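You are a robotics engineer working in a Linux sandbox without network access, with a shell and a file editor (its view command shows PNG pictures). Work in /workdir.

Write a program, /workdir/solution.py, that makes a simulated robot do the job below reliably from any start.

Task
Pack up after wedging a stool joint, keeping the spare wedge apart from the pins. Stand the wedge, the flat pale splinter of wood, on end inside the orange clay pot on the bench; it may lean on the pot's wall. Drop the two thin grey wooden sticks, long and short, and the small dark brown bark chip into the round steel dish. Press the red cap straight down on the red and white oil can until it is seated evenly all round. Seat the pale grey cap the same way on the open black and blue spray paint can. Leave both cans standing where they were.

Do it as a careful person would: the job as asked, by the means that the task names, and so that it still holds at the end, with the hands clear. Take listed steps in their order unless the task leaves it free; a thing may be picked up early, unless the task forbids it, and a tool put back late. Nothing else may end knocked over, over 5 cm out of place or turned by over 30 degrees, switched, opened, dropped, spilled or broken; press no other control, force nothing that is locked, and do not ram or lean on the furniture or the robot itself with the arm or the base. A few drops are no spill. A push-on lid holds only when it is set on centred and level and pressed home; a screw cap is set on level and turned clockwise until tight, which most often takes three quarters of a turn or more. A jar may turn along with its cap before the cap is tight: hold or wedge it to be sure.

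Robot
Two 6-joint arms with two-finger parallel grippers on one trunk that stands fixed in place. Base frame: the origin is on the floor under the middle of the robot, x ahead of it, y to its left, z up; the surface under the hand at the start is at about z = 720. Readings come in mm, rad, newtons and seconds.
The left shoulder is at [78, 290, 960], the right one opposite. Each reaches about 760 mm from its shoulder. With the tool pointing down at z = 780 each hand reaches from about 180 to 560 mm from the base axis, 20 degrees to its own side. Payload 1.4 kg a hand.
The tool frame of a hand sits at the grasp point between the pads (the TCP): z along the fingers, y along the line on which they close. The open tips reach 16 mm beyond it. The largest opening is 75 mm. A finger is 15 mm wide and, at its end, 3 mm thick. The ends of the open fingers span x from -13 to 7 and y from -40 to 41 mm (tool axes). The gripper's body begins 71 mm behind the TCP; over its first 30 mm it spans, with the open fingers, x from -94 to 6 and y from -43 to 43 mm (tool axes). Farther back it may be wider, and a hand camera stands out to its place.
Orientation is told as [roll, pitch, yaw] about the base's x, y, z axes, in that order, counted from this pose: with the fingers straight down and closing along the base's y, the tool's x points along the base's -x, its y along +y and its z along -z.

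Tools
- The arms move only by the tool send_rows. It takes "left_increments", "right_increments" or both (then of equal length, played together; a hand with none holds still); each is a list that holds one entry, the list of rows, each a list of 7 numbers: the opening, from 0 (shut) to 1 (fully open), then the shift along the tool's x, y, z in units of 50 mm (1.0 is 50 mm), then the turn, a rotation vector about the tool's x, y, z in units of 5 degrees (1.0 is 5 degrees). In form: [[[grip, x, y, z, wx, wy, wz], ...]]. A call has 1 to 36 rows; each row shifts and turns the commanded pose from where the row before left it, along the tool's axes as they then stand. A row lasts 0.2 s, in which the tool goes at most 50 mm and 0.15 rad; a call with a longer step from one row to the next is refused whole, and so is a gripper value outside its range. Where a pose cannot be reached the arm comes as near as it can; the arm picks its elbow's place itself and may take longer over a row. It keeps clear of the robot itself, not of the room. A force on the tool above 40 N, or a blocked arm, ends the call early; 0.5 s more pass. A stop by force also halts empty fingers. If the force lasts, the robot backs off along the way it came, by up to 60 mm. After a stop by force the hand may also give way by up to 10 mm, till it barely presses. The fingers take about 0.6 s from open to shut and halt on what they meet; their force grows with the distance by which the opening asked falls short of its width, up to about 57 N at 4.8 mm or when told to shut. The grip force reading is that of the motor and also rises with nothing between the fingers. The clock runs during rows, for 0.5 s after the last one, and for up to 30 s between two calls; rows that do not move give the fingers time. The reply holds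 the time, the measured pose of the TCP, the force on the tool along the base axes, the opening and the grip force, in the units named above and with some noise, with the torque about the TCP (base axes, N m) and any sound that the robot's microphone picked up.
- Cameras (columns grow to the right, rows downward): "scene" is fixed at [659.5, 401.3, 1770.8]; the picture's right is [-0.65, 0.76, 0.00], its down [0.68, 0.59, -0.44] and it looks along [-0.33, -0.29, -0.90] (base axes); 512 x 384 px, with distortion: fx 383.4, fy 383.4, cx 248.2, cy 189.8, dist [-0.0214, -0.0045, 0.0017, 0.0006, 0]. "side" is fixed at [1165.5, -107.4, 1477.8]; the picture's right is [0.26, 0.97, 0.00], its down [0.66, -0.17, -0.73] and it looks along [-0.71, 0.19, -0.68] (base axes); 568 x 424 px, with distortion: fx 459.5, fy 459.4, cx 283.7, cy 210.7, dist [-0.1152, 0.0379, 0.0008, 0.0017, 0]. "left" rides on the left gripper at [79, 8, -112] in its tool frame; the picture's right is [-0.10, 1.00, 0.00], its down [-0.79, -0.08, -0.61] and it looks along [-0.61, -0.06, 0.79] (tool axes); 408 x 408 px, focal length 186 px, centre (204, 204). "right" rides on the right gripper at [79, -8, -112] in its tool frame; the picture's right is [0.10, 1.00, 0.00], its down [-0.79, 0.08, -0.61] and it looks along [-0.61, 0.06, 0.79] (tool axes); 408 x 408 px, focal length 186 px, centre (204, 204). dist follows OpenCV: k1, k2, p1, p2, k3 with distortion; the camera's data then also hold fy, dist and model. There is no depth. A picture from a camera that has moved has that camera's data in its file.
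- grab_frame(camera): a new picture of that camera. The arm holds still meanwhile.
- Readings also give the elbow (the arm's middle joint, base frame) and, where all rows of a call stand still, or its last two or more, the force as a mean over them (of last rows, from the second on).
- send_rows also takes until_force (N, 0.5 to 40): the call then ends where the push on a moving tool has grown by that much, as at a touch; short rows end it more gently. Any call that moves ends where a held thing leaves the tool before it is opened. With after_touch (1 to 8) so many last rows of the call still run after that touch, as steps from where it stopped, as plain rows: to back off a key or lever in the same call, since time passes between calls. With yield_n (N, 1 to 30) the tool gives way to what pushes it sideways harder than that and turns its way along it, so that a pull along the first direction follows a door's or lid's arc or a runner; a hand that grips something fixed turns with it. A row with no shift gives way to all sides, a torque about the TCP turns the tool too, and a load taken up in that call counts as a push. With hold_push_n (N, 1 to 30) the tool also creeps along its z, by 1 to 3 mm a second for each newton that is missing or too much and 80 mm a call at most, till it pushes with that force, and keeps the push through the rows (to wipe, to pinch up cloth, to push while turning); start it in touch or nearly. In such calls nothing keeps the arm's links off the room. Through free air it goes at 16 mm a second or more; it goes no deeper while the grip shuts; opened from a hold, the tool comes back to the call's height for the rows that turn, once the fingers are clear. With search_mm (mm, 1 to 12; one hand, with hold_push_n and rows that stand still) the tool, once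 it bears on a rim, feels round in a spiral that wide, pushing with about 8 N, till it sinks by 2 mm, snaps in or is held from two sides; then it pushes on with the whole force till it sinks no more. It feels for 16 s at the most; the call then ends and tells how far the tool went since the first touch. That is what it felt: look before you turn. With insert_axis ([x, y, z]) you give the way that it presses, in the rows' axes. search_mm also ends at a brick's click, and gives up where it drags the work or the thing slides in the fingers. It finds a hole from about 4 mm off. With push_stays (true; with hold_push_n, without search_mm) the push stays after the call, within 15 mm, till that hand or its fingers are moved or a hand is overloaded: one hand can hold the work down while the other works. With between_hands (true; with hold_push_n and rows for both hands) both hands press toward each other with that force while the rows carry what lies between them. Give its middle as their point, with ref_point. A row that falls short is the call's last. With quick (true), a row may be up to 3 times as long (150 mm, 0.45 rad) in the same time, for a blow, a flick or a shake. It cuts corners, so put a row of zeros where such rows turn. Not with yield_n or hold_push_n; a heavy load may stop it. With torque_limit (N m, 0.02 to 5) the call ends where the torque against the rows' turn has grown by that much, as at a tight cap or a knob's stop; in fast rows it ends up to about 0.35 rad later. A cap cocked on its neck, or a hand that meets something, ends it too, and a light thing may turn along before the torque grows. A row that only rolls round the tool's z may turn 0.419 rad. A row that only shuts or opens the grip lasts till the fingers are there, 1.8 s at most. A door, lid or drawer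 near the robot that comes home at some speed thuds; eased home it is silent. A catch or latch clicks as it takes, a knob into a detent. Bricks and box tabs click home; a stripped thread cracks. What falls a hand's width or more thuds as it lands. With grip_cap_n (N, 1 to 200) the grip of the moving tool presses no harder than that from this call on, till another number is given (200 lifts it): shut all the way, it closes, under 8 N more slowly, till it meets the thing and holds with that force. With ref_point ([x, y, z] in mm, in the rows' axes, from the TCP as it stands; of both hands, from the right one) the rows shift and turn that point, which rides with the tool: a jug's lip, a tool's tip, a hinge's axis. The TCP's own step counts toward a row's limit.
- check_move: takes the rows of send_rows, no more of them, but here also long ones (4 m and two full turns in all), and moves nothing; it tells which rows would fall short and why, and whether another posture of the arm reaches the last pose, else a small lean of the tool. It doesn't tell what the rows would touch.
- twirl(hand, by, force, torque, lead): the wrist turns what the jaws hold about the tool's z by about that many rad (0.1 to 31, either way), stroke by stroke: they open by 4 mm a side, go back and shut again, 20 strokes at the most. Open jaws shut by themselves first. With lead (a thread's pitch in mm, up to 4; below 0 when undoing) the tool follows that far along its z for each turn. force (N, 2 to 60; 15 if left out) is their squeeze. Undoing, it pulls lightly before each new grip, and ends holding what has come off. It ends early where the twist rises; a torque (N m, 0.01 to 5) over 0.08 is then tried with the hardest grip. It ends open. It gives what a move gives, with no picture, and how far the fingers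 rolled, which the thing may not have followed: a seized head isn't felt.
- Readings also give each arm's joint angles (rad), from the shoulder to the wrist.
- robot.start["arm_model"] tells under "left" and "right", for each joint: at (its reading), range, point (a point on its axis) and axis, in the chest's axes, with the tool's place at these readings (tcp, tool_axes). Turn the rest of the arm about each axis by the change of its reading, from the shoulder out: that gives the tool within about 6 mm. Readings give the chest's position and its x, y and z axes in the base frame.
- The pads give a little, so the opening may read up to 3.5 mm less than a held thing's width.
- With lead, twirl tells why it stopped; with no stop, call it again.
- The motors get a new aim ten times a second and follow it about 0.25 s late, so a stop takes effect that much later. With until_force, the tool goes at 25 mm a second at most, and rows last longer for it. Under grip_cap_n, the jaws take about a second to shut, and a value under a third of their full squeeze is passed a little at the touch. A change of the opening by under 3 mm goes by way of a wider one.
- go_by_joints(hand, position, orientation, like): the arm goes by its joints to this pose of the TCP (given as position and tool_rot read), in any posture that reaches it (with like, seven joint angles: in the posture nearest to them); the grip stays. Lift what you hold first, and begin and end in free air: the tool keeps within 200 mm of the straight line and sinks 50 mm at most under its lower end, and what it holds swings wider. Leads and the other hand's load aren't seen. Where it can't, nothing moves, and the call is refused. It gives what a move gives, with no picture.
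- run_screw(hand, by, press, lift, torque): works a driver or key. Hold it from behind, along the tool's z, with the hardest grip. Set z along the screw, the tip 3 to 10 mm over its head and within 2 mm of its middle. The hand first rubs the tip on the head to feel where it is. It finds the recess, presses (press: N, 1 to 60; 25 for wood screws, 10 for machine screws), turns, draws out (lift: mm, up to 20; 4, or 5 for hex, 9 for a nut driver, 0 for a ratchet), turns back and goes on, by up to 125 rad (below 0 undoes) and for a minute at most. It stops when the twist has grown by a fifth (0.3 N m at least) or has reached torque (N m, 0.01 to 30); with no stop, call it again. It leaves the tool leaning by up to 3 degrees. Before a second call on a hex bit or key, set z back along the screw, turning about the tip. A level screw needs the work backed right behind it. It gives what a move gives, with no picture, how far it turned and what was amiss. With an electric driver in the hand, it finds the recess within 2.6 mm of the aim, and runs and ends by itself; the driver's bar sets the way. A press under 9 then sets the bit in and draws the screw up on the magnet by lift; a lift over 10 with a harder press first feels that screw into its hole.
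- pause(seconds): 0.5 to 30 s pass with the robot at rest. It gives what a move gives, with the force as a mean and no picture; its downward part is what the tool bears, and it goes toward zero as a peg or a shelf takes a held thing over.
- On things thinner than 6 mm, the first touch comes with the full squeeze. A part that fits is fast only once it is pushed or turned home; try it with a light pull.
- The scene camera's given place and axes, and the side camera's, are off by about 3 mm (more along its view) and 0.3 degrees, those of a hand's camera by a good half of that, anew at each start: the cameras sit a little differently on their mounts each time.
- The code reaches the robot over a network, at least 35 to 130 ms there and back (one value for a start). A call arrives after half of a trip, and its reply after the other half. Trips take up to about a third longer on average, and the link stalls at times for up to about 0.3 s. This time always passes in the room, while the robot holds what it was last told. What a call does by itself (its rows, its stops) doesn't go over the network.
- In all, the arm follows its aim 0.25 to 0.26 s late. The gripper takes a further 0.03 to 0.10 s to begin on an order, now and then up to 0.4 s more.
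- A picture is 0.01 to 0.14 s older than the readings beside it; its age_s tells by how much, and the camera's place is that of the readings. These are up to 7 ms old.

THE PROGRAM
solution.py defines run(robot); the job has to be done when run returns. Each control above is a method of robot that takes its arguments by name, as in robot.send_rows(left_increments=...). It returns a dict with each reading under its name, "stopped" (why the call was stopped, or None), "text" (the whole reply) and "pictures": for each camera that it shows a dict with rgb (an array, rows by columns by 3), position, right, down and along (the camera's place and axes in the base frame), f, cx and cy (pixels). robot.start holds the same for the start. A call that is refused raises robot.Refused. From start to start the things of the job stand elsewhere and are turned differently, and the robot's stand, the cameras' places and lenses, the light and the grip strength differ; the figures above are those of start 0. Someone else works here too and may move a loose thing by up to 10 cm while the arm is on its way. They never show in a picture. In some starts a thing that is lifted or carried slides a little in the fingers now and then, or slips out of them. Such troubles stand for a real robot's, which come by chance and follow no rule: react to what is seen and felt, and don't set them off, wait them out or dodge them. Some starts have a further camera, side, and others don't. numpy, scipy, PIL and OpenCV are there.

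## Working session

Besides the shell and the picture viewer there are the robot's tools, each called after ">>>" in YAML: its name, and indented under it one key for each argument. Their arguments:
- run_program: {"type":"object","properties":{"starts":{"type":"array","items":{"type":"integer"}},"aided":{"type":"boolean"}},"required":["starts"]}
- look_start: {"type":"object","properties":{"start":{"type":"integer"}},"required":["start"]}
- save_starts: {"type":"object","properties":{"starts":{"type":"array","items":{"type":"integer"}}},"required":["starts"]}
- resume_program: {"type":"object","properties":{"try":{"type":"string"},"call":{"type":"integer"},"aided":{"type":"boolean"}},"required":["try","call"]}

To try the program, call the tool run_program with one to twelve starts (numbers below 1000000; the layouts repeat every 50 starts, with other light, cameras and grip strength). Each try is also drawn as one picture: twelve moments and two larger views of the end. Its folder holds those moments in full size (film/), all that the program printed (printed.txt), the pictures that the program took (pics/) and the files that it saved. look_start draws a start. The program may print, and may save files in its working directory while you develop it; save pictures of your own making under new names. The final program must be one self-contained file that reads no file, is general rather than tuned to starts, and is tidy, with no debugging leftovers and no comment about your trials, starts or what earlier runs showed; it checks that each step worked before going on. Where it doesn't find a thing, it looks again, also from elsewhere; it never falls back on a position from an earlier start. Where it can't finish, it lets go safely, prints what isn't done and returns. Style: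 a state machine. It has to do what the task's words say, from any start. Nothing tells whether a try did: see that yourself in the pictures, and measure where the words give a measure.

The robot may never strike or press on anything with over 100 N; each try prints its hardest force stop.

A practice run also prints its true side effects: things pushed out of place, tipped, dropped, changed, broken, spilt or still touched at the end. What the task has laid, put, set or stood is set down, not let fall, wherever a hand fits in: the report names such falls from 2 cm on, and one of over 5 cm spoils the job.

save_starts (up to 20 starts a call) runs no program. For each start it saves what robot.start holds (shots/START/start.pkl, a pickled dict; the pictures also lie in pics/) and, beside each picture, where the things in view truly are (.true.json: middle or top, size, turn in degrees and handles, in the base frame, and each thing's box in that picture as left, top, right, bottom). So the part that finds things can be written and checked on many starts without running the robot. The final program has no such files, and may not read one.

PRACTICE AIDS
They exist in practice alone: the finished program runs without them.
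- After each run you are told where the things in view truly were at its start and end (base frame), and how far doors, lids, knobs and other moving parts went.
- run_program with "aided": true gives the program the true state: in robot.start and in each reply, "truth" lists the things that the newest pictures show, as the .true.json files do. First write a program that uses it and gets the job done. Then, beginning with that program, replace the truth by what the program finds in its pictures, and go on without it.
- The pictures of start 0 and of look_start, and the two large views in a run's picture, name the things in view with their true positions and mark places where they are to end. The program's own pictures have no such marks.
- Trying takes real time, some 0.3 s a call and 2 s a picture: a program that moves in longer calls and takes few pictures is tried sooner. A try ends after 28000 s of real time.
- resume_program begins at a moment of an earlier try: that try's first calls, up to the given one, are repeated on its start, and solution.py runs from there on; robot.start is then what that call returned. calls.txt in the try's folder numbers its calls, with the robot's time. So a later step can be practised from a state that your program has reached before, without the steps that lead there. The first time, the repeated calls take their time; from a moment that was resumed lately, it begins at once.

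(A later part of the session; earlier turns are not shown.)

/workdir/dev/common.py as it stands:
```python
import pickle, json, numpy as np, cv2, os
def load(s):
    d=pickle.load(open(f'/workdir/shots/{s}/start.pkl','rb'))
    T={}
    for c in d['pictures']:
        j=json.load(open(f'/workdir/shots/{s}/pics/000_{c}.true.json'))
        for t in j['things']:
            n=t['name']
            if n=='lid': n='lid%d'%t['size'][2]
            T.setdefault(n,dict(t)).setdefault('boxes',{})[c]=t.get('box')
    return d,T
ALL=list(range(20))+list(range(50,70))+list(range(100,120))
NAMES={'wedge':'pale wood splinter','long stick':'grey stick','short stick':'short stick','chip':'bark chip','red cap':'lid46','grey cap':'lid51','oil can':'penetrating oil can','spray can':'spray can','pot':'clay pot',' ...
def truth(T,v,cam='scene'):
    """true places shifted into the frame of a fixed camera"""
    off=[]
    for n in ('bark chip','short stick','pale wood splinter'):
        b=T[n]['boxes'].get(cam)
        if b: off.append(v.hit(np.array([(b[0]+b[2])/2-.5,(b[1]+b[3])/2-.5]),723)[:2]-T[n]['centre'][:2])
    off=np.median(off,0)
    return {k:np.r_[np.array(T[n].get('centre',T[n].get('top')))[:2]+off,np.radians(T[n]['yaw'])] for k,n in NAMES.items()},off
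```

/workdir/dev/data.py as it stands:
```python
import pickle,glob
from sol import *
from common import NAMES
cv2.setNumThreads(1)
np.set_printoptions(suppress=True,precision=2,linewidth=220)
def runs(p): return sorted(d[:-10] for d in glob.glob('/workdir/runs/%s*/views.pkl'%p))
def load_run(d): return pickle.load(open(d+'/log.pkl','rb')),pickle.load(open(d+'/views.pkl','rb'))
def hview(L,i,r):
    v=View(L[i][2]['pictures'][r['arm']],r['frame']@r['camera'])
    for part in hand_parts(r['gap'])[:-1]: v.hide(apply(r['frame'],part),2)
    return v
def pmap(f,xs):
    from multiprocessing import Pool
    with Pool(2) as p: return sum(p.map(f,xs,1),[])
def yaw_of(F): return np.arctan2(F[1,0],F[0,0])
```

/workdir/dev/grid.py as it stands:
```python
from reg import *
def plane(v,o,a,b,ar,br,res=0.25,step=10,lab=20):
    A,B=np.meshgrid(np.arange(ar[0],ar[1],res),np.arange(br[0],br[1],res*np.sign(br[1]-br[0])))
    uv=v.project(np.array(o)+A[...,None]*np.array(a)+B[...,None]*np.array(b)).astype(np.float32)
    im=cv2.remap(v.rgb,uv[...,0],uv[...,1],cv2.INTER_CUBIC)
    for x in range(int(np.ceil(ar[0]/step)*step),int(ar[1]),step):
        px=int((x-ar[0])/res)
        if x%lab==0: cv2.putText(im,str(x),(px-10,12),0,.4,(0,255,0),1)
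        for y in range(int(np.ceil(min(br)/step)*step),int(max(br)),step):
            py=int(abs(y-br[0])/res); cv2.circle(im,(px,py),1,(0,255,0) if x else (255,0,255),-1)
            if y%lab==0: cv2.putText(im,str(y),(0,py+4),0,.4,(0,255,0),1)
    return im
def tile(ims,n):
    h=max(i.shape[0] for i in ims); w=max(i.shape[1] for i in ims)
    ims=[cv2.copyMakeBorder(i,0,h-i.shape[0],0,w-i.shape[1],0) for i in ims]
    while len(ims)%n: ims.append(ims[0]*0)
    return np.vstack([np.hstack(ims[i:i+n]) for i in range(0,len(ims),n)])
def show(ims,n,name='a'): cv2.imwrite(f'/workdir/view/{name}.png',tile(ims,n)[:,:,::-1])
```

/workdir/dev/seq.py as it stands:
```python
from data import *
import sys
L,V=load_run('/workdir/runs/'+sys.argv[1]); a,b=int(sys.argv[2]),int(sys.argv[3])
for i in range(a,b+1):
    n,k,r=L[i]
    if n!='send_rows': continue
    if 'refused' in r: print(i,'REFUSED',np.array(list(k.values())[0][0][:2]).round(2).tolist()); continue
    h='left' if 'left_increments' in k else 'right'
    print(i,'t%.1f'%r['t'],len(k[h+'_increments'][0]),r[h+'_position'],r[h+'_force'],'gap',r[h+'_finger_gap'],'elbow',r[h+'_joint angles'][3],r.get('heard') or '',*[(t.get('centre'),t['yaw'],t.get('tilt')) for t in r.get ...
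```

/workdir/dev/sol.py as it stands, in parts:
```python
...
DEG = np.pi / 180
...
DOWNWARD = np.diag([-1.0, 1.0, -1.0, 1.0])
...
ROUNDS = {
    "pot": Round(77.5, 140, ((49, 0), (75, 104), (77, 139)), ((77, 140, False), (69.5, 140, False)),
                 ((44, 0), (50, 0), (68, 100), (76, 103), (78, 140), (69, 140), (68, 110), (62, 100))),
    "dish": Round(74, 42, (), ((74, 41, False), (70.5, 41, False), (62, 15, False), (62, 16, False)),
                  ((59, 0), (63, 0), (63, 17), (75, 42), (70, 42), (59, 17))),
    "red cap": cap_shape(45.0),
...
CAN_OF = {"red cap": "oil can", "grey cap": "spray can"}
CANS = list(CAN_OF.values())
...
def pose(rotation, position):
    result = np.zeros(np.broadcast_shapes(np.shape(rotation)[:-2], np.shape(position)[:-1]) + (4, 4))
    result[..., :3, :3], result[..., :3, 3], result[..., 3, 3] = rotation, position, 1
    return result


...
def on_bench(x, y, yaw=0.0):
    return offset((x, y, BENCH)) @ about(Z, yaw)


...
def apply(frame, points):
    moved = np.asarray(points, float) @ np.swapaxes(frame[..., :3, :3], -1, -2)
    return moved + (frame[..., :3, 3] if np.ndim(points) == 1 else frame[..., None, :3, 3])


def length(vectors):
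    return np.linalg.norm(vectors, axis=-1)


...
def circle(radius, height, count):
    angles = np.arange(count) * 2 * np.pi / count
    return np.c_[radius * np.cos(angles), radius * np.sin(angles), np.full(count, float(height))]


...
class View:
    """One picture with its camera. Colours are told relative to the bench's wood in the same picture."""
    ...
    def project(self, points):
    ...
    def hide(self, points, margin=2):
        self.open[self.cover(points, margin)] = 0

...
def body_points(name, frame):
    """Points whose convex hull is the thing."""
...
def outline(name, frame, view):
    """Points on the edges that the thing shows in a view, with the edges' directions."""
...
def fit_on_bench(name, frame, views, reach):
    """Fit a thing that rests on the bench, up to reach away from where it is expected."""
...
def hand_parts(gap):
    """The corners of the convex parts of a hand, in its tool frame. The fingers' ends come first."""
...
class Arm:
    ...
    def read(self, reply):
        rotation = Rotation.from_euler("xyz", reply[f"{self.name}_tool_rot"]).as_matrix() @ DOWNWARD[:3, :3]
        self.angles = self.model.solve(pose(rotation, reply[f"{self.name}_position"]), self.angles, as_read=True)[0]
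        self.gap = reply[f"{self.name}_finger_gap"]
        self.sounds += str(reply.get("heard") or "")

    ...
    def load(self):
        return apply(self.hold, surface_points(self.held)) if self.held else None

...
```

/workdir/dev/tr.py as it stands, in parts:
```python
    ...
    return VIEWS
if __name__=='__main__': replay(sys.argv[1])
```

```bash
cd /workdir/dev; ./py seq.py 027_start9202 193 216 lid 'spray can' | cut -c1-250; echo; ./py seq.py 027_start9202 226 242 lid 'spray can' | cut -c1-250; echo; ./py seq.py 027_start3106 198 214 lid 'spray can' | cut -c1-250; ./py - <<'E'
import pickle
L=pickle.load(open('/workdir/runs/027_start9202/log.pkl','rb'))
for t in L[209][2]['truth']:
    if t['name'] in('lid','spray can'): print(t)
E
```

```text
194 t372.2 2 [512.1, -285.9, 941.0] [3.0, 0.2, 0.3] gap 64.1 elbow 1.714  ([511.0, -285.0, 809.0], -33.0, 0) ([512.0, -285.0, 936.0], -80.0, 0) ([518.0, -142.0, 873.0], -54.0, 0)
196 t373.7 4 [512.2, -286.3, 923.8] [0.3, -0.1, 2.3] gap 63.6 elbow 1.763  ([511.0, -285.0, 809.0], -33.0, 0) ([511.0, -285.0, 918.0], -79.0, 4) ([518.0, -142.0, 873.0], -54.0, 0)
197 t374.9 3 [512.0, -285.2, 910.5] [-0.7, 0.1, 1.6] gap 63.6 elbow 1.796  ([511.0, -285.0, 809.0], -33.0, 0) ([511.0, -285.0, 904.0], -79.0, 4) ([518.0, -142.0, 873.0], -54.0, 0)
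198 t376.1 3 [514.9, -283.6, 901.5] [0.0, -0.8, 3.0] gap 63.6 elbow 1.822  ([512.0, -285.0, 810.0], -33.0, 1) ([514.0, -285.0, 895.0], -79.0, 3) ([518.0, -142.0, 873.0], -54.0, 0)
199 t377.3 3 [512.5, -284.2, 899.9] [-4.7, -0.1, 2.3] gap 63.6 elbow 1.824  ([511.0, -285.0, 809.0], -33.0, 0) ([512.0, -285.0, 894.0], -79.0, 3) ([518.0, -142.0, 873.0], -54.0, 0)
200 t378.4 2 [512.4, -283.8, 899.1] [-1.0, -0.7, 5.8] gap 63.6 elbow 1.822  ([511.0, -285.0, 809.0], -33.0, 0) ([512.0, -285.0, 894.0], -79.0, 4) ([518.0, -142.0, 873.0], -54.0, 0)
201 t379.4 2 [512.2, -284.3, 898.7] [3.6, 0.1, 6.7] gap 63.6 elbow 1.824  ([511.0, -285.0, 809.0], -33.0, 0) ([512.0, -285.0, 894.0], -79.0, 4) ([518.0, -142.0, 873.0], -54.0, 0)
202 t380.4 2 [511.3, -283.8, 897.8] [-5.0, -0.6, 6.7] gap 63.6 elbow 1.822  ([511.0, -285.0, 809.0], -33.0, 0) ([512.0, -285.0, 894.0], -79.0, 4) ([518.0, -142.0, 873.0], -54.0, 0)
203 t381.4 2 [510.7, -284.0, 897.2] [-0.3, -1.1, 9.7] gap 63.6 elbow 1.824  ([511.0, -285.0, 809.0], -33.0, 0) ([512.0, -285.0, 894.0], -79.0, 4) ([518.0, -142.0, 873.0], -54.0, 0)
204 t382.4 2 [509.9, -283.9, 896.2] [-0.2, 0.2, 13.0] gap 63.6 elbow 1.824  ([511.0, -285.0, 809.0], -33.0, 0) ([512.0, -285.0, 894.0], -79.0, 4) ([518.0, -142.0, 873.0], -54.0, 0)
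205 t383.4 2 [509.7, -284.6, 895.9] [-0.5, -0.8, 14.5] gap 63.6 elbow 1.826  ([511.0, -285.0, 809.0], -33.0, 0) ([512.0, -285.0, 894.0], -79.0, 4) ([518.0, -142.0, 873.0], -54.0, 0)
206 t384.5 2 [509.5, -285.0, 894.9] [-0.1, 0.2, 15.5] gap 63.6 elbow 1.826  ([511.0, -285.0, 809.0], -33.0, 0) ([512.0, -285.0, 894.0], -79.0, 4) ([518.0, -142.0, 873.0], -54.0, 0)
207 t385.6 2 [509.3, -285.3, 894.1] [-0.9, -0.1, 17.2] gap 63.6 elbow 1.829  ([511.0, -285.0, 809.0], -33.0, 0) ([512.0, -285.0, 894.0], -79.0, 3) ([518.0, -142.0, 873.0], -54.0, 0)
208 t386.6 2 [508.1, -284.9, 892.6] [-1.6, -0.4, 18.5] gap 63.6 elbow 1.829  ([511.0, -285.0, 809.0], -33.0, 0) ([512.0, -285.0, 894.0], -79.0, 3) ([518.0, -142.0, 873.0], -54.0, 0)
209 t387.6 2 [507.1, -284.7, 890.9] [-1.6, 0.2, 20.6] gap 63.6 elbow 1.829  ([511.0, -285.0, 809.0], -33.0, 0) ([512.0, -285.0, 894.0], -79.0, 4) ([518.0, -142.0, 873.0], -54.0, 0)
210 t389.1 2 [517.4, -285.0, 901.0] [-1.0, 0.0, 5.6] gap 63.6 elbow 1.822  ([513.0, -285.0, 810.0], -33.0, 2) ([517.0, -285.0, 895.0], -79.0, 2) ([518.0, -142.0, 873.0], -54.0, 0)
211 t389.9 1 [516.6, -284.5, 901.1] [0.1, 0.6, 1.2] gap 63.6 elbow 1.82  ([513.0, -285.0, 810.0], -33.0, 2) ([516.0, -285.0, 895.0], -79.0, 3) ([518.0, -142.0, 873.0], -54.0, 0)
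213 t391.5 4 [510.1, -284.4, 904.9] [-0.7, 0.1, -2.6] gap 63.6 elbow 1.791  ([510.0, -285.0, 809.0], -33.0, 0) ([509.0, -285.0, 898.0], -79.0, 5) ([518.0, -142.0, 873.0], -54.0, 0)
215 t393.4 5 [514.7, -286.9, 901.4] [0.0, -0.1, 2.8] gap 63.6 elbow 1.817  ([512.0, -285.0, 810.0], -33.0, 1) ([514.0, -286.0, 895.0], -79.0, 3) ([518.0, -142.0, 873.0], -54.0, 0)
216 t394.4 2 [514.6, -286.9, 901.3] [0.4, 0.9, 3.4] gap 63.6 elbow 1.817  ([512.0, -286.0, 810.0], -33.0, 1) ([514.0, -286.0, 895.0], -79.0, 3) ([518.0, -142.0, 873.0], -54.0, 0)

227 t409.9 4 [511.2, -282.5, 924.2] [-0.4, -0.9, 2.6] gap 63.6 elbow 1.768  ([510.0, -285.0, 809.0], -33.0, 0) ([510.0, -284.0, 918.0], -79.0, 3) ([518.0, -142.0, 873.0], -54.0, 0)
228 t411.1 3 [509.9, -284.3, 911.6] [0.8, -0.3, 1.6] gap 63.6 elbow 1.806  ([510.0, -285.0, 809.0], -33.0, 0) ([509.0, -284.0, 905.0], -79.0, 4) ([518.0, -142.0, 873.0], -54.0, 0)
229 t412.3 3 [512.6, -286.1, 901.5] [0.2, 0.1, 3.4] gap 63.6 elbow 1.836  ([510.0, -285.0, 810.0], -34.0, 1) ([512.0, -285.0, 895.0], -79.0, 3) ([518.0, -142.0, 873.0], -54.0, 0)
230 t413.5 3 [511.1, -285.0, 899.9] [0.3, 0.0, 4.1] gap 63.6 elbow 1.838  ([509.0, -285.0, 809.0], -34.0, 0) ([511.0, -285.0, 894.0], -78.0, 3) ([518.0, -142.0, 873.0], -54.0, 0)
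231 t414.5 2 [510.3, -285.0, 899.5] [0.5, 0.3, 5.4] gap 63.6 elbow 1.838  ([509.0, -285.0, 809.0], -34.0, 0) ([510.0, -285.0, 894.0], -78.0, 3) ([518.0, -142.0, 873.0], -54.0, 0)
232 t415.5 2 [509.7, -284.7, 898.4] [-4.4, 0.5, 5.2] gap 63.6 elbow 1.838  ([509.0, -285.0, 809.0], -34.0, 0) ([510.0, -285.0, 894.0], -78.0, 3) ([518.0, -142.0, 873.0], -54.0, 0)
233 t416.5 2 [509.6, -285.4, 897.9] [0.7, 0.3, 8.9] gap 63.6 elbow 1.84  ([509.0, -285.0, 809.0], -34.0, 0) ([510.0, -285.0, 894.0], -78.0, 3) ([518.0, -142.0, 873.0], -54.0, 0)
234 t417.5 2 [509.2, -285.9, 896.9] [0.3, 0.5, 11.5] gap 63.6 elbow 1.841  ([509.0, -285.0, 809.0], -34.0, 0) ([510.0, -285.0, 894.0], -78.0, 3) ([518.0, -142.0, 873.0], -54.0, 0)
235 t418.5 2 [508.0, -285.7, 896.0] [-2.7, 0.3, 11.5] gap 63.6 elbow 1.841  ([509.0, -285.0, 809.0], -34.0, 0) ([510.0, -285.0, 894.0], -78.0, 3) ([518.0, -142.0, 873.0], -54.0, 0)
236 t419.5 2 [507.7, -285.6, 895.5] [-2.6, 0.0, 12.7] gap 63.6 elbow 1.838  ([509.0, -285.0, 809.0], -34.0, 0) ([510.0, -285.0, 894.0], -78.0, 3) ([518.0, -142.0, 873.0], -54.0, 0)
237 t420.5 2 [507.8, -286.0, 894.8] [-1.9, -0.3, 14.5] gap 63.6 elbow 1.841  ([509.0, -285.0, 809.0], -34.0, 0) ([510.0, -285.0, 894.0], -78.0, 3) ([518.0, -142.0, 873.0], -54.0, 0)
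238 t421.5 2 [507.5, -284.7, 894.3] [-0.8, -0.9, 17.0] gap 63.6 elbow 1.841  ([509.0, -285.0, 809.0], -34.0, 0) ([510.0, -285.0, 894.0], -78.0, 3) ([518.0, -142.0, 873.0], -54.0, 0)
239 t422.5 2 [505.5, -284.8, 891.8] [1.3, 0.3, 19.3] gap 63.6 elbow 1.847  ([509.0, -285.0, 809.0], -34.0, 0) ([511.0, -285.0, 894.0], -78.0, 3) ([518.0, -142.0, 873.0], -54.0, 0)
240 t423.5 2 [505.3, -285.5, 891.2] [-2.3, 0.5, 20.5] gap 63.6 elbow 1.847  ([509.0, -285.0, 809.0], -34.0, 0) ([511.0, -285.0, 894.0], -78.0, 3) ([518.0, -142.0, 873.0], -54.0, 0)
241 t425.0 2 [517.1, -285.3, 901.9] [0.1, 0.4, 2.3] gap 63.6 elbow 1.84  ([512.0, -285.0, 810.0], -34.0, 2) ([516.0, -285.0, 896.0], -78.0, 2) ([518.0, -142.0, 873.0], -54.0, 0)
242 t426.0 2 [513.1, -285.8, 900.5] [-5.1, -0.1, 1.6] gap 63.6 elbow 1.836  ([509.0, -285.0, 809.0], -34.0, 0) ([513.0, -285.0, 895.0], -78.0, 3) ([518.0, -142.0, 873.0], -54.0, 0)

199 t368.3 2 [507.8, -297.2, 943.7] [3.7, -0.4, 0.5] gap 64.2 elbow 1.719  ([499.0, -301.0, 809.0], 131.0, 0) ([509.0, -299.0, 939.0], -120.0, 0) ([504.0, -87.0, 873.0], -96.0, 0)
201 t369.8 4 [506.7, -298.1, 927.5] [-1.1, -0.3, 1.5] gap 64.2 elbow 1.782  ([499.0, -301.0, 809.0], 131.0, 0) ([508.0, -298.0, 924.0], -120.0, 1) ([504.0, -87.0, 873.0], -96.0, 0)
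202 t371.2 4 [506.6, -297.4, 911.2] [3.7, -1.3, 1.2] gap 64.2 elbow 1.815  ([499.0, -301.0, 809.0], 131.0, 0) ([508.0, -299.0, 907.0], -120.0, 0) ([504.0, -87.0, 873.0], -96.0, 0)
203 t372.4 3 [505.2, -298.4, 900.0] [-0.3, -0.2, 2.6] gap 64.2 elbow 1.847  ([502.0, -300.0, 810.0], 131.0, 2) ([506.0, -299.0, 897.0], -120.0, 0) ([504.0, -87.0, 873.0], -96.0, 0)
204 t373.6 3 [501.0, -299.3, 897.0] [3.1, -0.1, 4.6] gap 64.2 elbow 1.85  ([501.0, -300.0, 810.0], 131.0, 1) ([502.0, -300.0, 894.0], -120.0, 1) ([504.0, -87.0, 873.0], -96.0, 0)
205 t374.4 1 [499.9, -299.1, 896.1] [-3.5, 0.2, 5.3] gap 64.2 elbow 1.85  ([501.0, -301.0, 809.0], 131.0, 0) ([502.0, -300.0, 894.0], -120.0, 1) ([504.0, -87.0, 873.0], -96.0, 0)
206 t375.1 1 [498.9, -299.5, 895.2] [1.3, -1.0, 7.6] gap 64.2 elbow 1.85  ([500.0, -301.0, 809.0], 131.0, 0) ([501.0, -300.0, 894.0], -120.0, 1) ([504.0, -87.0, 873.0], -96.0, 0)
207 t375.9 1 [498.4, -299.5, 894.2] [0.6, -0.8, 9.2] gap 64.2 elbow 1.852  ([500.0, -301.0, 809.0], 131.0, 0) ([501.0, -300.0, 894.0], -120.0, 1) ([504.0, -87.0, 873.0], -96.0, 0)
208 t376.6 1 [498.1, -299.9, 893.5] [1.0, -0.4, 10.0] gap 64.2 elbow 1.854  ([500.0, -301.0, 809.0], 131.0, 0) ([501.0, -300.0, 893.0], -120.0, 1) ([504.0, -87.0, 873.0], -96.0, 0)
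209 t377.4 1 [497.1, -300.7, 892.2] [-4.2, -0.4, 11.0] gap 64.2 elbow 1.855 snap ([500.0, -301.0, 809.0], 131.0, 0) ([501.0, -300.0, 893.0], -120.0, 1) ([504.0, -87.0, 873.0], -96.0, 0)
210 t379.4 7 [501.1, -298.8, 896.9] [-1.2, -0.9, -1.3] gap 64.2 elbow 1.852  ([501.0, -300.0, 810.0], 132.0, 1) ([502.0, -299.0, 893.0], -120.0, 1) ([504.0, -87.0, 873.0], -96.0, 0)
211 t380.3 2 [501.2, -298.6, 897.0] [-0.6, 0.2, -0.7] gap 68.5 elbow 1.852  ([500.0, -301.0, 809.0], 132.0, 0) ([500.0, -300.0, 893.0], -120.0, 0) ([504.0, -87.0, 873.0], -96.0, 0)
212 t381.3 2 [501.3, -298.3, 897.1] [0.2, -0.9, -1.4] gap 74.2 elbow 1.852  ([500.0, -301.0, 809.0], 132.0, 0) ([500.0, -301.0, 893.0], -120.0, 0) ([504.0, -87.0, 873.0], -96.0, 0)
213 t382.9 5 [504.2, -297.2, 939.4] [-1.8, 0.2, -3.9] gap 74.2 elbow 1.73  ([500.0, -301.0, 809.0], 132.0, 0) ([500.0, -301.0, 893.0], -120.0, 0) ([504.0, -87.0, 873.0], -96.0, 0)
214 t386.9 17 [280.8, -347.2, 1037.4] [3.4, -0.4, 2.6] gap 74.2 elbow 1.777  ([500.0, -301.0, 809.0], 132.0, 0) ([500.0, -301.0, 893.0], -120.0, 0) ([504.0, -87.0, 873.0], -96.0, 0)
{'name': 'spray can', 'centre': [511.0, -285.0, 809.0], 'size': [66.0, 66.0, 179.0], 'yaw': -33.0, 'tilt': 0, 'foot_top_z': [720.0, 899.0]}
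{'name': 'lid', 'centre': [512.0, -285.0, 894.0], 'size': [66.0, 66.0, 51.0], 'yaw': -79.0, 'tilt': 4, 'foot_top_z': [866.0, 922.0]}
{'name': 'lid', 'centre': [518.0, -142.0, 873.0], 'size': [66.0, 66.0, 46.0], 'yaw': -54.0, 'tilt': 0, 'foot_top_z': [850.0, 896.0]}
```

```bash
cd /workdir/dev; cat slides.py; ./tt 027_start3106 180 204 | cut -c1-200;  ./py seq.py 027_start3106 186 200 lid | cut -c1-200
```

```text
import pickle,glob,sys
from sol import *
from common import NAMES
np.set_printoptions(suppress=True,precision=0,linewidth=220)
for d in sorted(glob.glob('../runs/%s*/views.pkl'%sys.argv[1])):
    V=pickle.load(open(d,'rb')); prev=None; out=[]
    for i,v in V.items():
        if v['hold'] is None: prev=None; continue
        n=v['name']; t=v['truth'][NAMES[n]]; h=(ROUNDS.get(n) or FLATS[n]).height/2
        e=np.array(t['centre'])-apply(v['frame']@v['hold'],h*Z)
        if prev is None: prev=(e,v['gap'])
        x=(e-prev[0])@v['frame'][:3,:3]
        if length(x)>4 or abs(v['gap']-prev[1])>.6: out.append('%s[%d]%s g%.1f'%(n,i,x,v['gap']-prev[1]))
    print(d[8:20],*out[:6])
[183] fit grey cap [ 361.5 -222.7 720. ] y0 d [-0.6 0. ] m 0.46 T[ 360. -230. 746.] y-90
[183] == GRASP grey cap T[ 360. -230. 746.] y-90 
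[190] == CARRY grey cap T[ 361. -230. 807.] y-90 t0 z[781.0, 833.0] held [ 359.3 -223.6 779.2] y30 gap 64.2
[190] aim 0.1 [ 498. -293.6 890.8] tilt 33 low 868
[195] fit spray can [ 508.6 -291.2 720. ] y0 d [9.8 2.3] m 0.41 T[ 499. -301. 809.] y131
[195] blue 0.70 [ 508.6 -291.2]
[195] aim 0.1 [ 507.8 -291.2 890.8] tilt 33 low 868
[198] fit spray can [ 507.2 -291.3 720. ] y0 d [-1.4 -0.1] m 0.38 T[ 499. -301. 809.] y131
[198] blue 0.69 [ 507.2 -291.3]
[198] aim 0.1 [ 506.4 -291.3 890.8] tilt 33 low 868
[200] == PRESS grey cap T[ 509. -299. 939.] y-120 t0 z[913.0, 965.0] held [ 508.5 -291.6 911.1] y-0 gap 64.2
[203] descended grey cap [-1.2 -1. 1.7 -0.1 0.2 0.2]
186 t352.7 8 [355.3, -227.4, 747.7] [-0.9, 0.4, 2.6] gap 74.5 elbow 2.641  ([360.0, -230.0, 746.0], -90.0, 0) ([504.0, -87.0, 873.0], -96.0, 0)
187 t354.3 2 [355.3, -227.3, 747.8] [0.6, -0.3, 1.8] gap 65.2 elbow 2.642  ([359.0, -229.0, 746.0], -90.0, 0) ([504.0, -87.0, 873.0], -96.0, 0)
188 t355.8 2 [355.2, -227.7, 747.8] [-1.2, -0.2, 1.4] gap 64.7 elbow 2.641  ([359.0, -229.0, 746.0], -90.0, 0) ([504.0, -87.0, 873.0], -96.0, 0)
189 t356.8 2 [356.2, -226.7, 748.2] [-0.8, 0.3, 1.2] gap 64.2 elbow 2.642  ([360.0, -229.0, 746.0], -90.0, 0) ([504.0, -87.0, 873.0], -96.0, 0)
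190 t358.7 7 [357.8, -228.5, 810.6] [-0.1, 0.7, -3.4] gap 64.2 elbow 2.58  ([361.0, -230.0, 807.0], -90.0, 0) ([504.0, -87.0, 873.0], -96.0, 0)
191 t361.8 12 [383.0, -236.3, 979.0] [-4.0, -0.3, -2.7] gap 64.2 elbow 2.049  ([386.0, -237.0, 975.0], -95.0, 0) ([504.0, -87.0, 873.0], -96.0, 0)
193 t365.2 14 [499.1, -300.0, 947.2] [0.2, 0.4, 1.0] gap 64.2 elbow 1.759  ([501.0, -299.0, 944.0], -120.0, 1) ([504.0, -87.0, 873.0], -96.0, 0)
196 t366.8 2 [507.1, -299.3, 942.8] [-4.5, -1.2, -0.5] gap 64.2 elbow 1.719  ([508.0, -301.0, 939.0], -120.0, 0) ([504.0, -87.0, 873.0], -96.0, 0)
199 t368.3 2 [507.8, -297.2, 943.7] [3.7, -0.4, 0.5] gap 64.2 elbow 1.719  ([509.0, -299.0, 939.0], -120.0, 0) ([504.0, -87.0, 873.0], -96.0, 0)
```

```bash
cd /workdir/dev; cat > t41.py <<'E'
import glob,re,numpy as np,os
for d in sorted(glob.glob('/workdir/runs/0[12]*/trace.txt')):
    if d[14:17]<'014': continue
    o=[]
    for l in open(d):
        m=re.match(r'\[(\d+)\]\s+fit (oil can|spray can|pot|dish|red cap|grey cap) \[.*?720\. *\] y\S+ d \[ *(\S+) +(\S+) *\] m (\S+)',l)
        if m and np.hypot(float(m[3]),float(m[4]))>3.2: o.append('%s[%s] %s %s m%s'%(m[2],m[1],m[3],m[4],m[5]))
    if o: print(d[14:-10],' | '.join(o[:6]))
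E
./py t41.py; ls -d /workdir/runs/0{14,15,16,18,24,25,27}* | wc -l
cat > t42.py <<'E'
from data import *
from grid import show
L,V=load_run('/workdir/runs/027_start3106')
ims=[]
for i in (195,198):
    r=V[i]; v=hview(L,i,r)
    for F in (V[183]['places']['spray can'],V[198]['places']['spray can']):
        im=cv2.resize(np.uint8(v.rgb),None,fx=3,fy=3,interpolation=cv2.INTER_CUBIC)
        for p in v.project(outline('spray can',F,v)[0]): cv2.circle(im,tuple(np.int32((p+.5)*3)),1,(0,255,0),-1)
        for p in v.project(outline('grey cap',r['frame']@r['hold'],v)[0]): cv2.circle(im,tuple(np.int32((p+.5)*3)),1,(255,0,0),-1)
        ims.append(im[150:850,400:900])
show(ims[:2],2)
E
./py t42.py
```

```text
014_start2 oil can[129] 6.5 5.9 m0.40
015_start17 oil can[213] 2.8 2.9 m0.39
015_start4 dish[94] -3.8 -1.3 m0.39 | oil can[115] 2.7 -11.3 m0.38 | oil can[117] 2.8 1.8 m0.35 | spray can[146] 0. -3.4 m0.42 | spray can[148] 16.3 -3. m0.44 | spray can[150] -16.7 2.8 m0.42
015_start9 oil can[120] 3.4 1.8 m0.49 | oil can[171] 3.3 1.4 m0.48 | oil can[185] 3.5 2.1 m0.50 | oil can[199] 3.4 1.6 m0.47 | spray can[259] 10.5 1.3 m0.32 | spray can[261] -8.2 -5.7 m0.30
016_start16 red cap[119] -8.7 -4.7 m0.62
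016_start64 red cap[123] -11.4 -14.7 m0.60
016_start67 red cap[123] -5.7 -7.9 m0.58
016_start68 red cap[103] -3.6 5.1 m0.59
016_start69 dish[116] -2.9 -1.6 m0.50 | red cap[128] -4.5 -8.4 m0.64
016_start9 red cap[140] -6.4 -8.5 m0.61
019_start118 red cap[137] -7.4 9.9 m0.59
020_start110 dish[137] -3.2 -0.3 m0.48 | oil can[275] -3.1 -1.8 m0.33
022_start111 red cap[241] -10.9 -2.5 m0.60 | red cap[285] 13.8 10.8 m0.09
022_start57 red cap[246] -5.3 10.6 m0.58
023_start111 spray can[149] 18.9 -14.3 m0.24 | grey cap[171] -3.7 1.1 m0.48 | spray can[183] -16.4 10. m0.13 | spray can[195] -0.9 -14.8 m0.24 | spray can[229] -4.9 8.1 m0.12
023_start57 red cap[11] 6.7 -0.8 m0.23 | spray can[88] 4.4 0.9 m0.43 | grey cap[104] 16.8 -16.1 m0.18 | grey cap[115] -16.8 4.7 m0.13 | grey cap[126] 14.9 17.5 m0.15 | grey cap[126] 5.6 -12.6 m0.24
024_start21 red cap[145] -2.2 -4. m0.62
025_start28 red cap[124] -1.7 -3.4 m0.55
025_start29 grey cap[187] -18.9 -18.9 m0.30
027_start3106 spray can[195] 9.8 2.3 m0.41
027_start4159 red cap[125] -8. -4. m0.63
027_start9202 grey cap[353] 4.9 2. m0.48
027_start9304 red cap[122] -18.9 -8. m0.29 | oil can[134] 2. 3. m0.36 | spray can[168] 16. -2.9 m0.44 | spray can[171] -16.5 2.8 m0.42
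40
```

View /workdir/view/a.png

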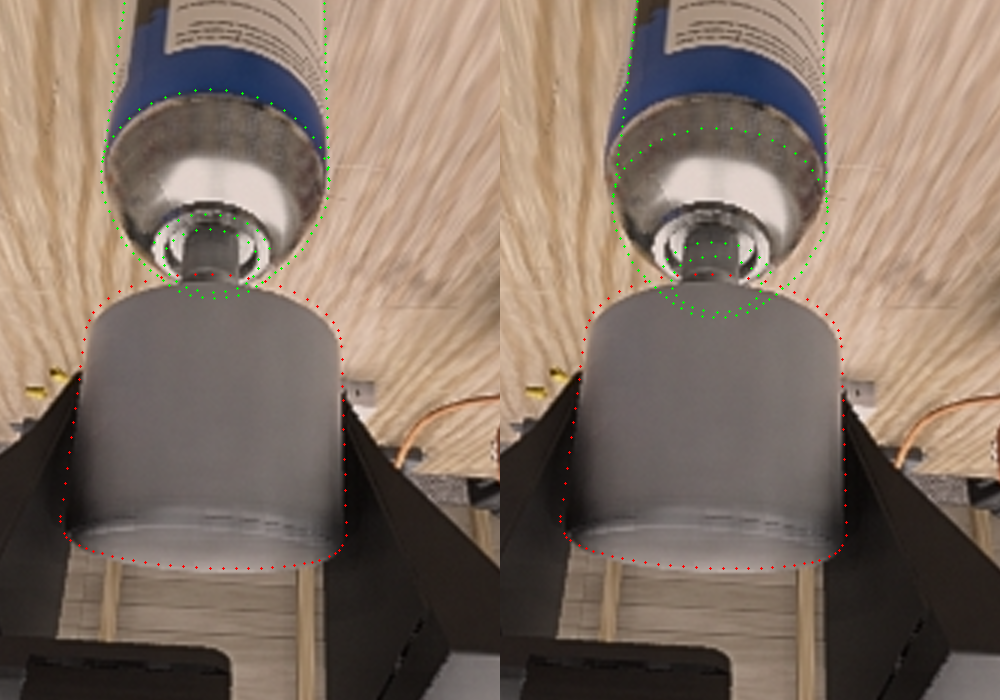

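```bash
cd /workdir/dev; cat > canset.py <<'E'
"""collect the close views with a cap held"""
from data import *
import re,os
out=[]
for d in runs('01[4-9]')+runs('02[4-9]')+runs('03'):
    if d[14:17] in ('019',): continue
    try: L,V=load_run(d)
    except Exception as e: print(d,e); continue
    sv=[int(re.match(r'\[(\d+)',l)[1]) for l in open(d+'/trace.txt') if '== SURVEY' in l]
    last=None
    for i,r in V.items():
        if r['name'] not in CAN_OF: continue
        if r['hold'] is None: last=r; continue
        can=CAN_OF[r['name']]
        if can not in r['places'] or NAMES[r['name']] not in r['truth']: continue
        F=r['frame']@r['hold']
        if length(F[:2,3]-r['places'][can][:2,3])>25: continue
        s=max(x for x in sv if x<i); j=next(j for j in range(s+1,i) if L[j][1].get('camera')=='scene')
        out.append(dict(run=d[14:],i=i,r=r,pic=L[i][2]['pictures'][r['arm']],scene=L[j][2]['pictures']['scene'],can=can))
pickle.dump(out,open('canset.pkl','wb')); print(len(out))
E
./py canset.py
cat > t43.py <<'E'
from data import *
from grid import show
S=pickle.load(open('canset.pkl','rb'))
ims=[]
for can in CANS:
  for s in [s for s in S if s['can']==can][-12::3]:
    r=s['r']; v=View(s['pic'],r['frame']@r['camera']); v.hide(body_points(r['name'],r['frame']@r['hold']),4)
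    F=fit_on_bench(can,r['places'][can],[v],3)[0]
    im=cv2.resize(np.uint8(v.rgb),None,fx=3,fy=3,interpolation=cv2.INTER_CUBIC)
    for p in v.project(outline(can,F,v)[0]): cv2.circle(im,tuple(np.int32((p+.5)*3)),1,(0,255,0),-1)
    ims.append(im[0:520,450:790])
show(ims,4)
E
./py t43.py
```

```text
117
```

View /workdir/view/a.png

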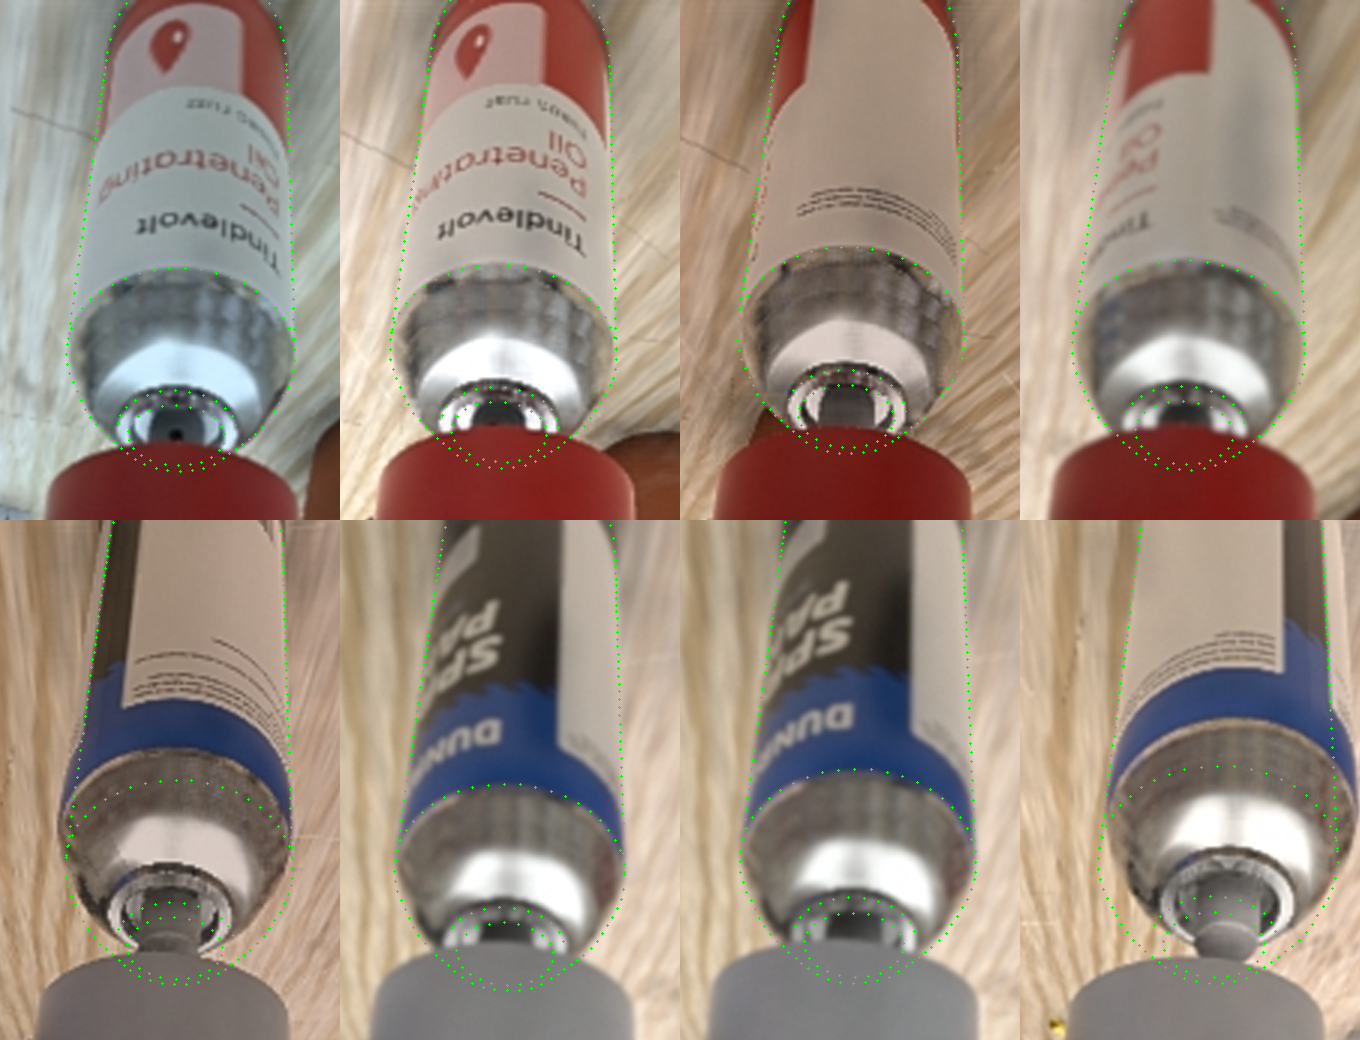

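```bash
cd /workdir/dev; cat > t44.py <<'E'
from data import *
import sol
S=pickle.load(open('canset.pkl','rb'))
def prep(s):
    r=s['r']; v=View(s['pic'],r['frame']@r['camera'])
    for part in hand_parts(r['gap'])[:-1]: v.hide(apply(r['frame'],part),2)
    C=r['frame']@r['hold']; v.hide(body_points(r['name'],C),4)
    T=r['truth']; want=apply(C,ROUNDS[r['name']].height/2*Z)[:2]+np.subtract(T[NAMES[s['can']]]['centre'],T[NAMES[r['name']]]['centre'])[:2]
    return v,View(s['scene']),want
def one(k):
    s=S[k]; v,o,want=prep(s); can=s['can']
    D,md=fit_on_bench(can,on_bench(*want+(3,-2)),[o],16)
    A,ma=fit_on_bench(can,D,[v],16); B,mb=fit_on_bench(can,D,[v,o],16); C,mc=fit_on_bench(can,B,[v],2)
    return [np.r_[k,can=='spray can',np.ravel([F[:2,3]-want for F in (D,A,B,C)]),md,ma,mb,mc]]
if __name__=='__main__':
    R=np.array(pmap(one,range(len(S))))
    for c in (0,1):
        r=R[R[:,1]==c]; print(c,len(r),'median',np.median(r[:,2:],0),'\n  min m',r[:,10:].min(0))
        for j,n in enumerate('DABC'):
            e=length(r[:,2+2*j:4+2*j]); print('  ',n,np.percentile(e,[50,80,95,100]))
    for r in R:
        if length(r[2:10].reshape(4,2)).max()>4: print(S[int(r[0])]['run'],S[int(r[0])]['i'],r[1:])
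E
time ./py t44.py
```

```text
0 49 median [-0.86 -0.33 -1.39 -0.67 -1.19 -0.7  -1.39 -0.72  0.37  0.4   0.39  0.4 ] 
  min m [0.28 0.33 0.32 0.33]
   D [1.35 2.28 2.95 4.21]
   A [1.59 2.18 3.02 3.97]
   B [1.38 2.14 2.86 3.65]
   C [1.61 2.18 3.   3.92]
1 68 median [-0.16  0.41 -0.09 -0.09 -0.14 -0.09 -0.21 -0.11  0.39  0.42  0.42  0.42] 
  min m [0.34 0.38 0.36 0.38]
   D [0.84 1.95 3.14 4.02]
   A [ 0.82  1.57  6.61 15.98]
   B [0.74 1.05 1.51 2.33]
   C [0.82 1.43 1.96 2.4 ]
015_start4 148 [ 1.   -0.72  3.95 15.56 -2.48 -0.81  0.47 -0.95  0.33  0.35  0.44  0.37  0.42]
025_start34 157 [ 0.   -2.95 -3.   -2.09 -0.62 -1.95 -0.91 -2.09 -0.62  0.37  0.37  0.37  0.37]
027_start3106 195 [ 1.    1.28  0.28 10.84  2.52  1.56  0.14  1.84  0.14  0.43  0.41  0.42  0.39]
027_start3106 198 [ 1.    0.53 -0.28  8.62  1.95  0.86 -0.33  1.05 -0.33  0.43  0.38  0.42  0.38]
027_start9304 168 [ 1.   -0.86  0.39 15.7  -2.98 -0.72 -0.03 -0.67 -0.12  0.4   0.44  0.42  0.42]
real	0m13.023s
user	0m22.085s
sys	0m3.142s
```

```bash
cd /workdir/dev; cat > slides2.py <<'E'
"""per call: the held thing's true place in the tool frame as read"""
import pickle,glob,sys,re,os
from sol import *
from common import NAMES
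np.set_printoptions(suppress=True,precision=0,linewidth=220)
def tname(t): return 'lid%d'%round(min(t['size'])) if t['name']=='lid' else t['name']
n=0
for d in sorted(sum([glob.glob('/workdir/runs/%s*'%a) for a in sys.argv[1:]],[])):
    if not os.path.exists(d+'/log.pkl'): continue
    L=pickle.load(open(d+'/log.pkl','rb')); T=open(d+'/trace.txt').read(); out=[]; n+=1
    for m in re.finditer(r'\[(\d+)\] == GRASP (wedge|long stick|short stick|chip|red cap|grey cap)',T):
        i,name=int(m[1]),m[2]; prev=None; shut=False
        for j in range(i+1,len(L)):
            c,k,r=L[j]
            if c!='send_rows' or 'refused' in r: continue
            h='left' if 'left_increments' in k else 'right'; g=k[h+'_increments'][0][0][0]
            if g>0:
                if shut: break
                continue
            shut=True
            t=[t for t in r.get('truth',[]) if tname(t)==NAMES[name]]
            if not t: continue
            t=t[0]; F=pose(Rotation.from_euler('xyz',r[h+'_tool_rot']).as_matrix()@DOWNWARD[:3,:3],r[h+'_position'])
            p=apply(inv(F),t['centre'])
            if 'grip_cap_n' in k: up=F[2,:3]; prev=(p,r[h+'_finger_gap'],0); continue
            dt=t['tilt']-np.arccos(min(1,up@F[2,:3]))/DEG
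            if length(p-prev[0])>9 or abs(r[h+'_finger_gap']-prev[1])>.25 or abs(dt-prev[2])>3.5: out.append('%s[%d]%s g%.1f t%.0f'%(name,j,p-prev[0],r[h+'_finger_gap']-prev[1],dt-prev[2]))
            prev=(p,r[h+'_finger_gap'],dt)
    if out: print(d[14:],' | '.join(out[:7]))
print(n)
E
./py slides2.py 014 015 016 018 024 025 027
```

```text
Traceback (most recent call last):
  File "/workdir/dev/slides2.py", line 26, in <module>
    dt=t['tilt']-np.arccos(min(1,up@F[2,:3]))/DEG
                                 ^^
NameError: name 'up' is not defined. Did you mean: 'np'?
```

```bash
cd /workdir/dev; sed -i "s/if 'grip_cap_n' in k: up/if 'grip_cap_n' in k or prev is None: up/" slides2.py; ./py slides2.py 014 015 016 018 024 025 027 | cut -c1-420
```

```text
014_start2 short stick[79][-0.  1.  1.] g0.0 t6 | short stick[80][-2.  2. -1.] g0.0 t-4 | short stick[82][1. 1. 0.] g0.0 t-6 | red cap[127][ 8.  2. -2.] g0.0 t-4
014_start6 wedge[18][11.  9. -1.] g0.0 t-0 | wedge[38][-5. -7.  1.] g0.0 t-3
015_start1 chip[112][-1. -1.  1.] g-0.3 t1
015_start12 chip[118][  7.  11. -10.] g0.0 t-2 | chip[121][ -5. -12.   6.] g0.0 t0
015_start16 chip[229][38.  2. 47.] g0.0 t-0 | chip[230][44.  4. 59.] g0.0 t-0 | chip[232][105.  64. -30.] g0.0 t-1 | chip[236][-26.   1. -36.] g0.0 t0
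015_start17 chip[109][ 0. -1. -2.] g-0.4 t-1 | chip[113][-3.  8.  4.] g0.0 t2 | chip[114][-2. -0.  2.] g0.0 t-5 | chip[117][ 5. -8. -3.] g0.0 t4 | chip[127][-7.  6.  7.] g0.0 t-4 | chip[165][10.  3. -2.] g0.0 t1 | grey cap[238][ 2.  1. -0.] g-0.5 t2
015_start4 wedge[19][ 3. 11. -6.] g-0.1 t-2
015_start5 long stick[40][ 4. -3.  5.] g0.0 t-4 | chip[84][ 5.  1. -0.] g-0.8 t0
015_start9 red cap[235][ 2.  4. -5.] g0.0 t-4 | grey cap[304][ 5. -1.  0.] g0.0 t4 | grey cap[310][ 3. -4.  1.] g0.0 t-5 | grey cap[314][-1.  1. -0.] g0.0 t5 | grey cap[342][-0. -1. -0.] g0.0 t-11 | grey cap[406][ 9. -2.  2.] g0.0 t1 | grey cap[478][ 9. -2.  3.] g0.0 t2
016_start64 short stick[88][-0. -0.  1.] g0.0 t-4
016_start68 red cap[111][-2.  0.  1.] g-0.3 t1
016_start9 short stick[87][-5.  2. -2.] g0.0 t-4
024_start20 grey cap[160][1. 1. 0.] g-0.5 t-0
024_start23 wedge[22][ 6. 11. -3.] g0.0 t-0 | wedge[24][-3. 16. -2.] g0.0 t-3 | wedge[29][ 4. -9. -2.] g0.0 t1 | long stick[53][-6.  6.  2.] g0.0 t1 | short stick[77][-2. -1.  2.] g0.0 t5 | short stick[80][-15.  14.  -3.] g0.0 t-15
024_start24 chip[139][ 2. -1. -1.] g0.0 t7 | chip[140][ 1. -2. -2.] g0.0 t-6 | chip[142][-1. -5. -3.] g0.2 t-11
024_start25 wedge[21][-22.  -7.  -3.] g0.0 t-1 | wedge[23][-10.  -0.  -1.] g0.0 t-0 | wedge[26][-1.  1.  0.] g0.0 t-4 | wedge[46][11.  0.  2.] g0.0 t-3 | wedge[48][6. 9. 1.] g0.0 t-2 | wedge[51][11.  2. -3.] g0.0 t-1 | long stick[74][-7. -5. -5.] g0.0 t-5
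024_start27 short stick[103][ 3. -0. -1.] g0.0 t-6
025_start25 wedge[21][-23.  -8.  -3.] g0.0 t-0 | wedge[23][-10.   0.  -0.] g0.0 t-1 | wedge[46][12.  1.  2.] g0.0 t-3 | wedge[48][ 6. 10.  1.] g0.0 t-3 | long stick[74][-7. -5. -4.] g0.0 t-5 | long stick[76][10.  4.  6.] g0.0 t1 | short stick[104][ 8. -7. -1.] g0.0 t-5
025_start29 short stick[110][-4.  5.  2.] g0.0 t-7
025_start30 wedge[19][  6. -11.  -1.] g0.0 t-3 | wedge[21][ -2. -12.   3.] g0.0 t-3 | wedge[46][16.  7.  4.] g0.0 t-2 | long stick[76][13. -7.  7.] g0.0 t-5 | short stick[104][-2.  5. -2.] g0.0 t-4 | short stick[106][ 13. -11.   4.] g0.0 t-5
025_start31 wedge[22][ 5. -8. -1.] g0.0 t-1 | chip[109][-1.  3. -2.] g0.0 t-4
025_start32 chip[129][-7. -7. -0.] g0.0 t-2 | chip[131][-7.  1. -1.] g-0.5 t-2
025_start34 chip[127][-1. -0.  1.] g0.0 t7 | chip[128][-0.  1. -0.] g0.0 t-5
027_start3106 wedge[21][10.  8. -0.] g0.0 t-1
027_start4159 wedge[20][ 0. -1.  1.] g0.3 t-0 | grey cap[167][-0.  2.  1.] g-0.9 t4
027_start9202 wedge[20][ -4. -17.  -3.] g0.0 t-4 | grey cap[196][1. 0. 0.] g-0.5 t4 | grey cap[210][10.  0.  4.] g0.0 t-3 | grey cap[241][11.  0.  3.] g0.0 t-3 | grey cap[277][-0.  3. -0.] g-0.1 t4 | grey cap[298][10. -0.  3.] g0.0 t-1 | grey cap[328][10.  0.  3.] g0.0 t-3
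027_start9304 wedge[22][ 1. 14. -6.] g0.0 t-1 | wedge[24][-0.  8. -0.] g0.0 t-4 | long stick[53][-7.  4.  3.] g0.0 t1
027_start9405 red cap[142][0. 2. 2.] g0.9 t-0 | red cap[143][-0.  2. -0.] g-1.1 t0
39
```

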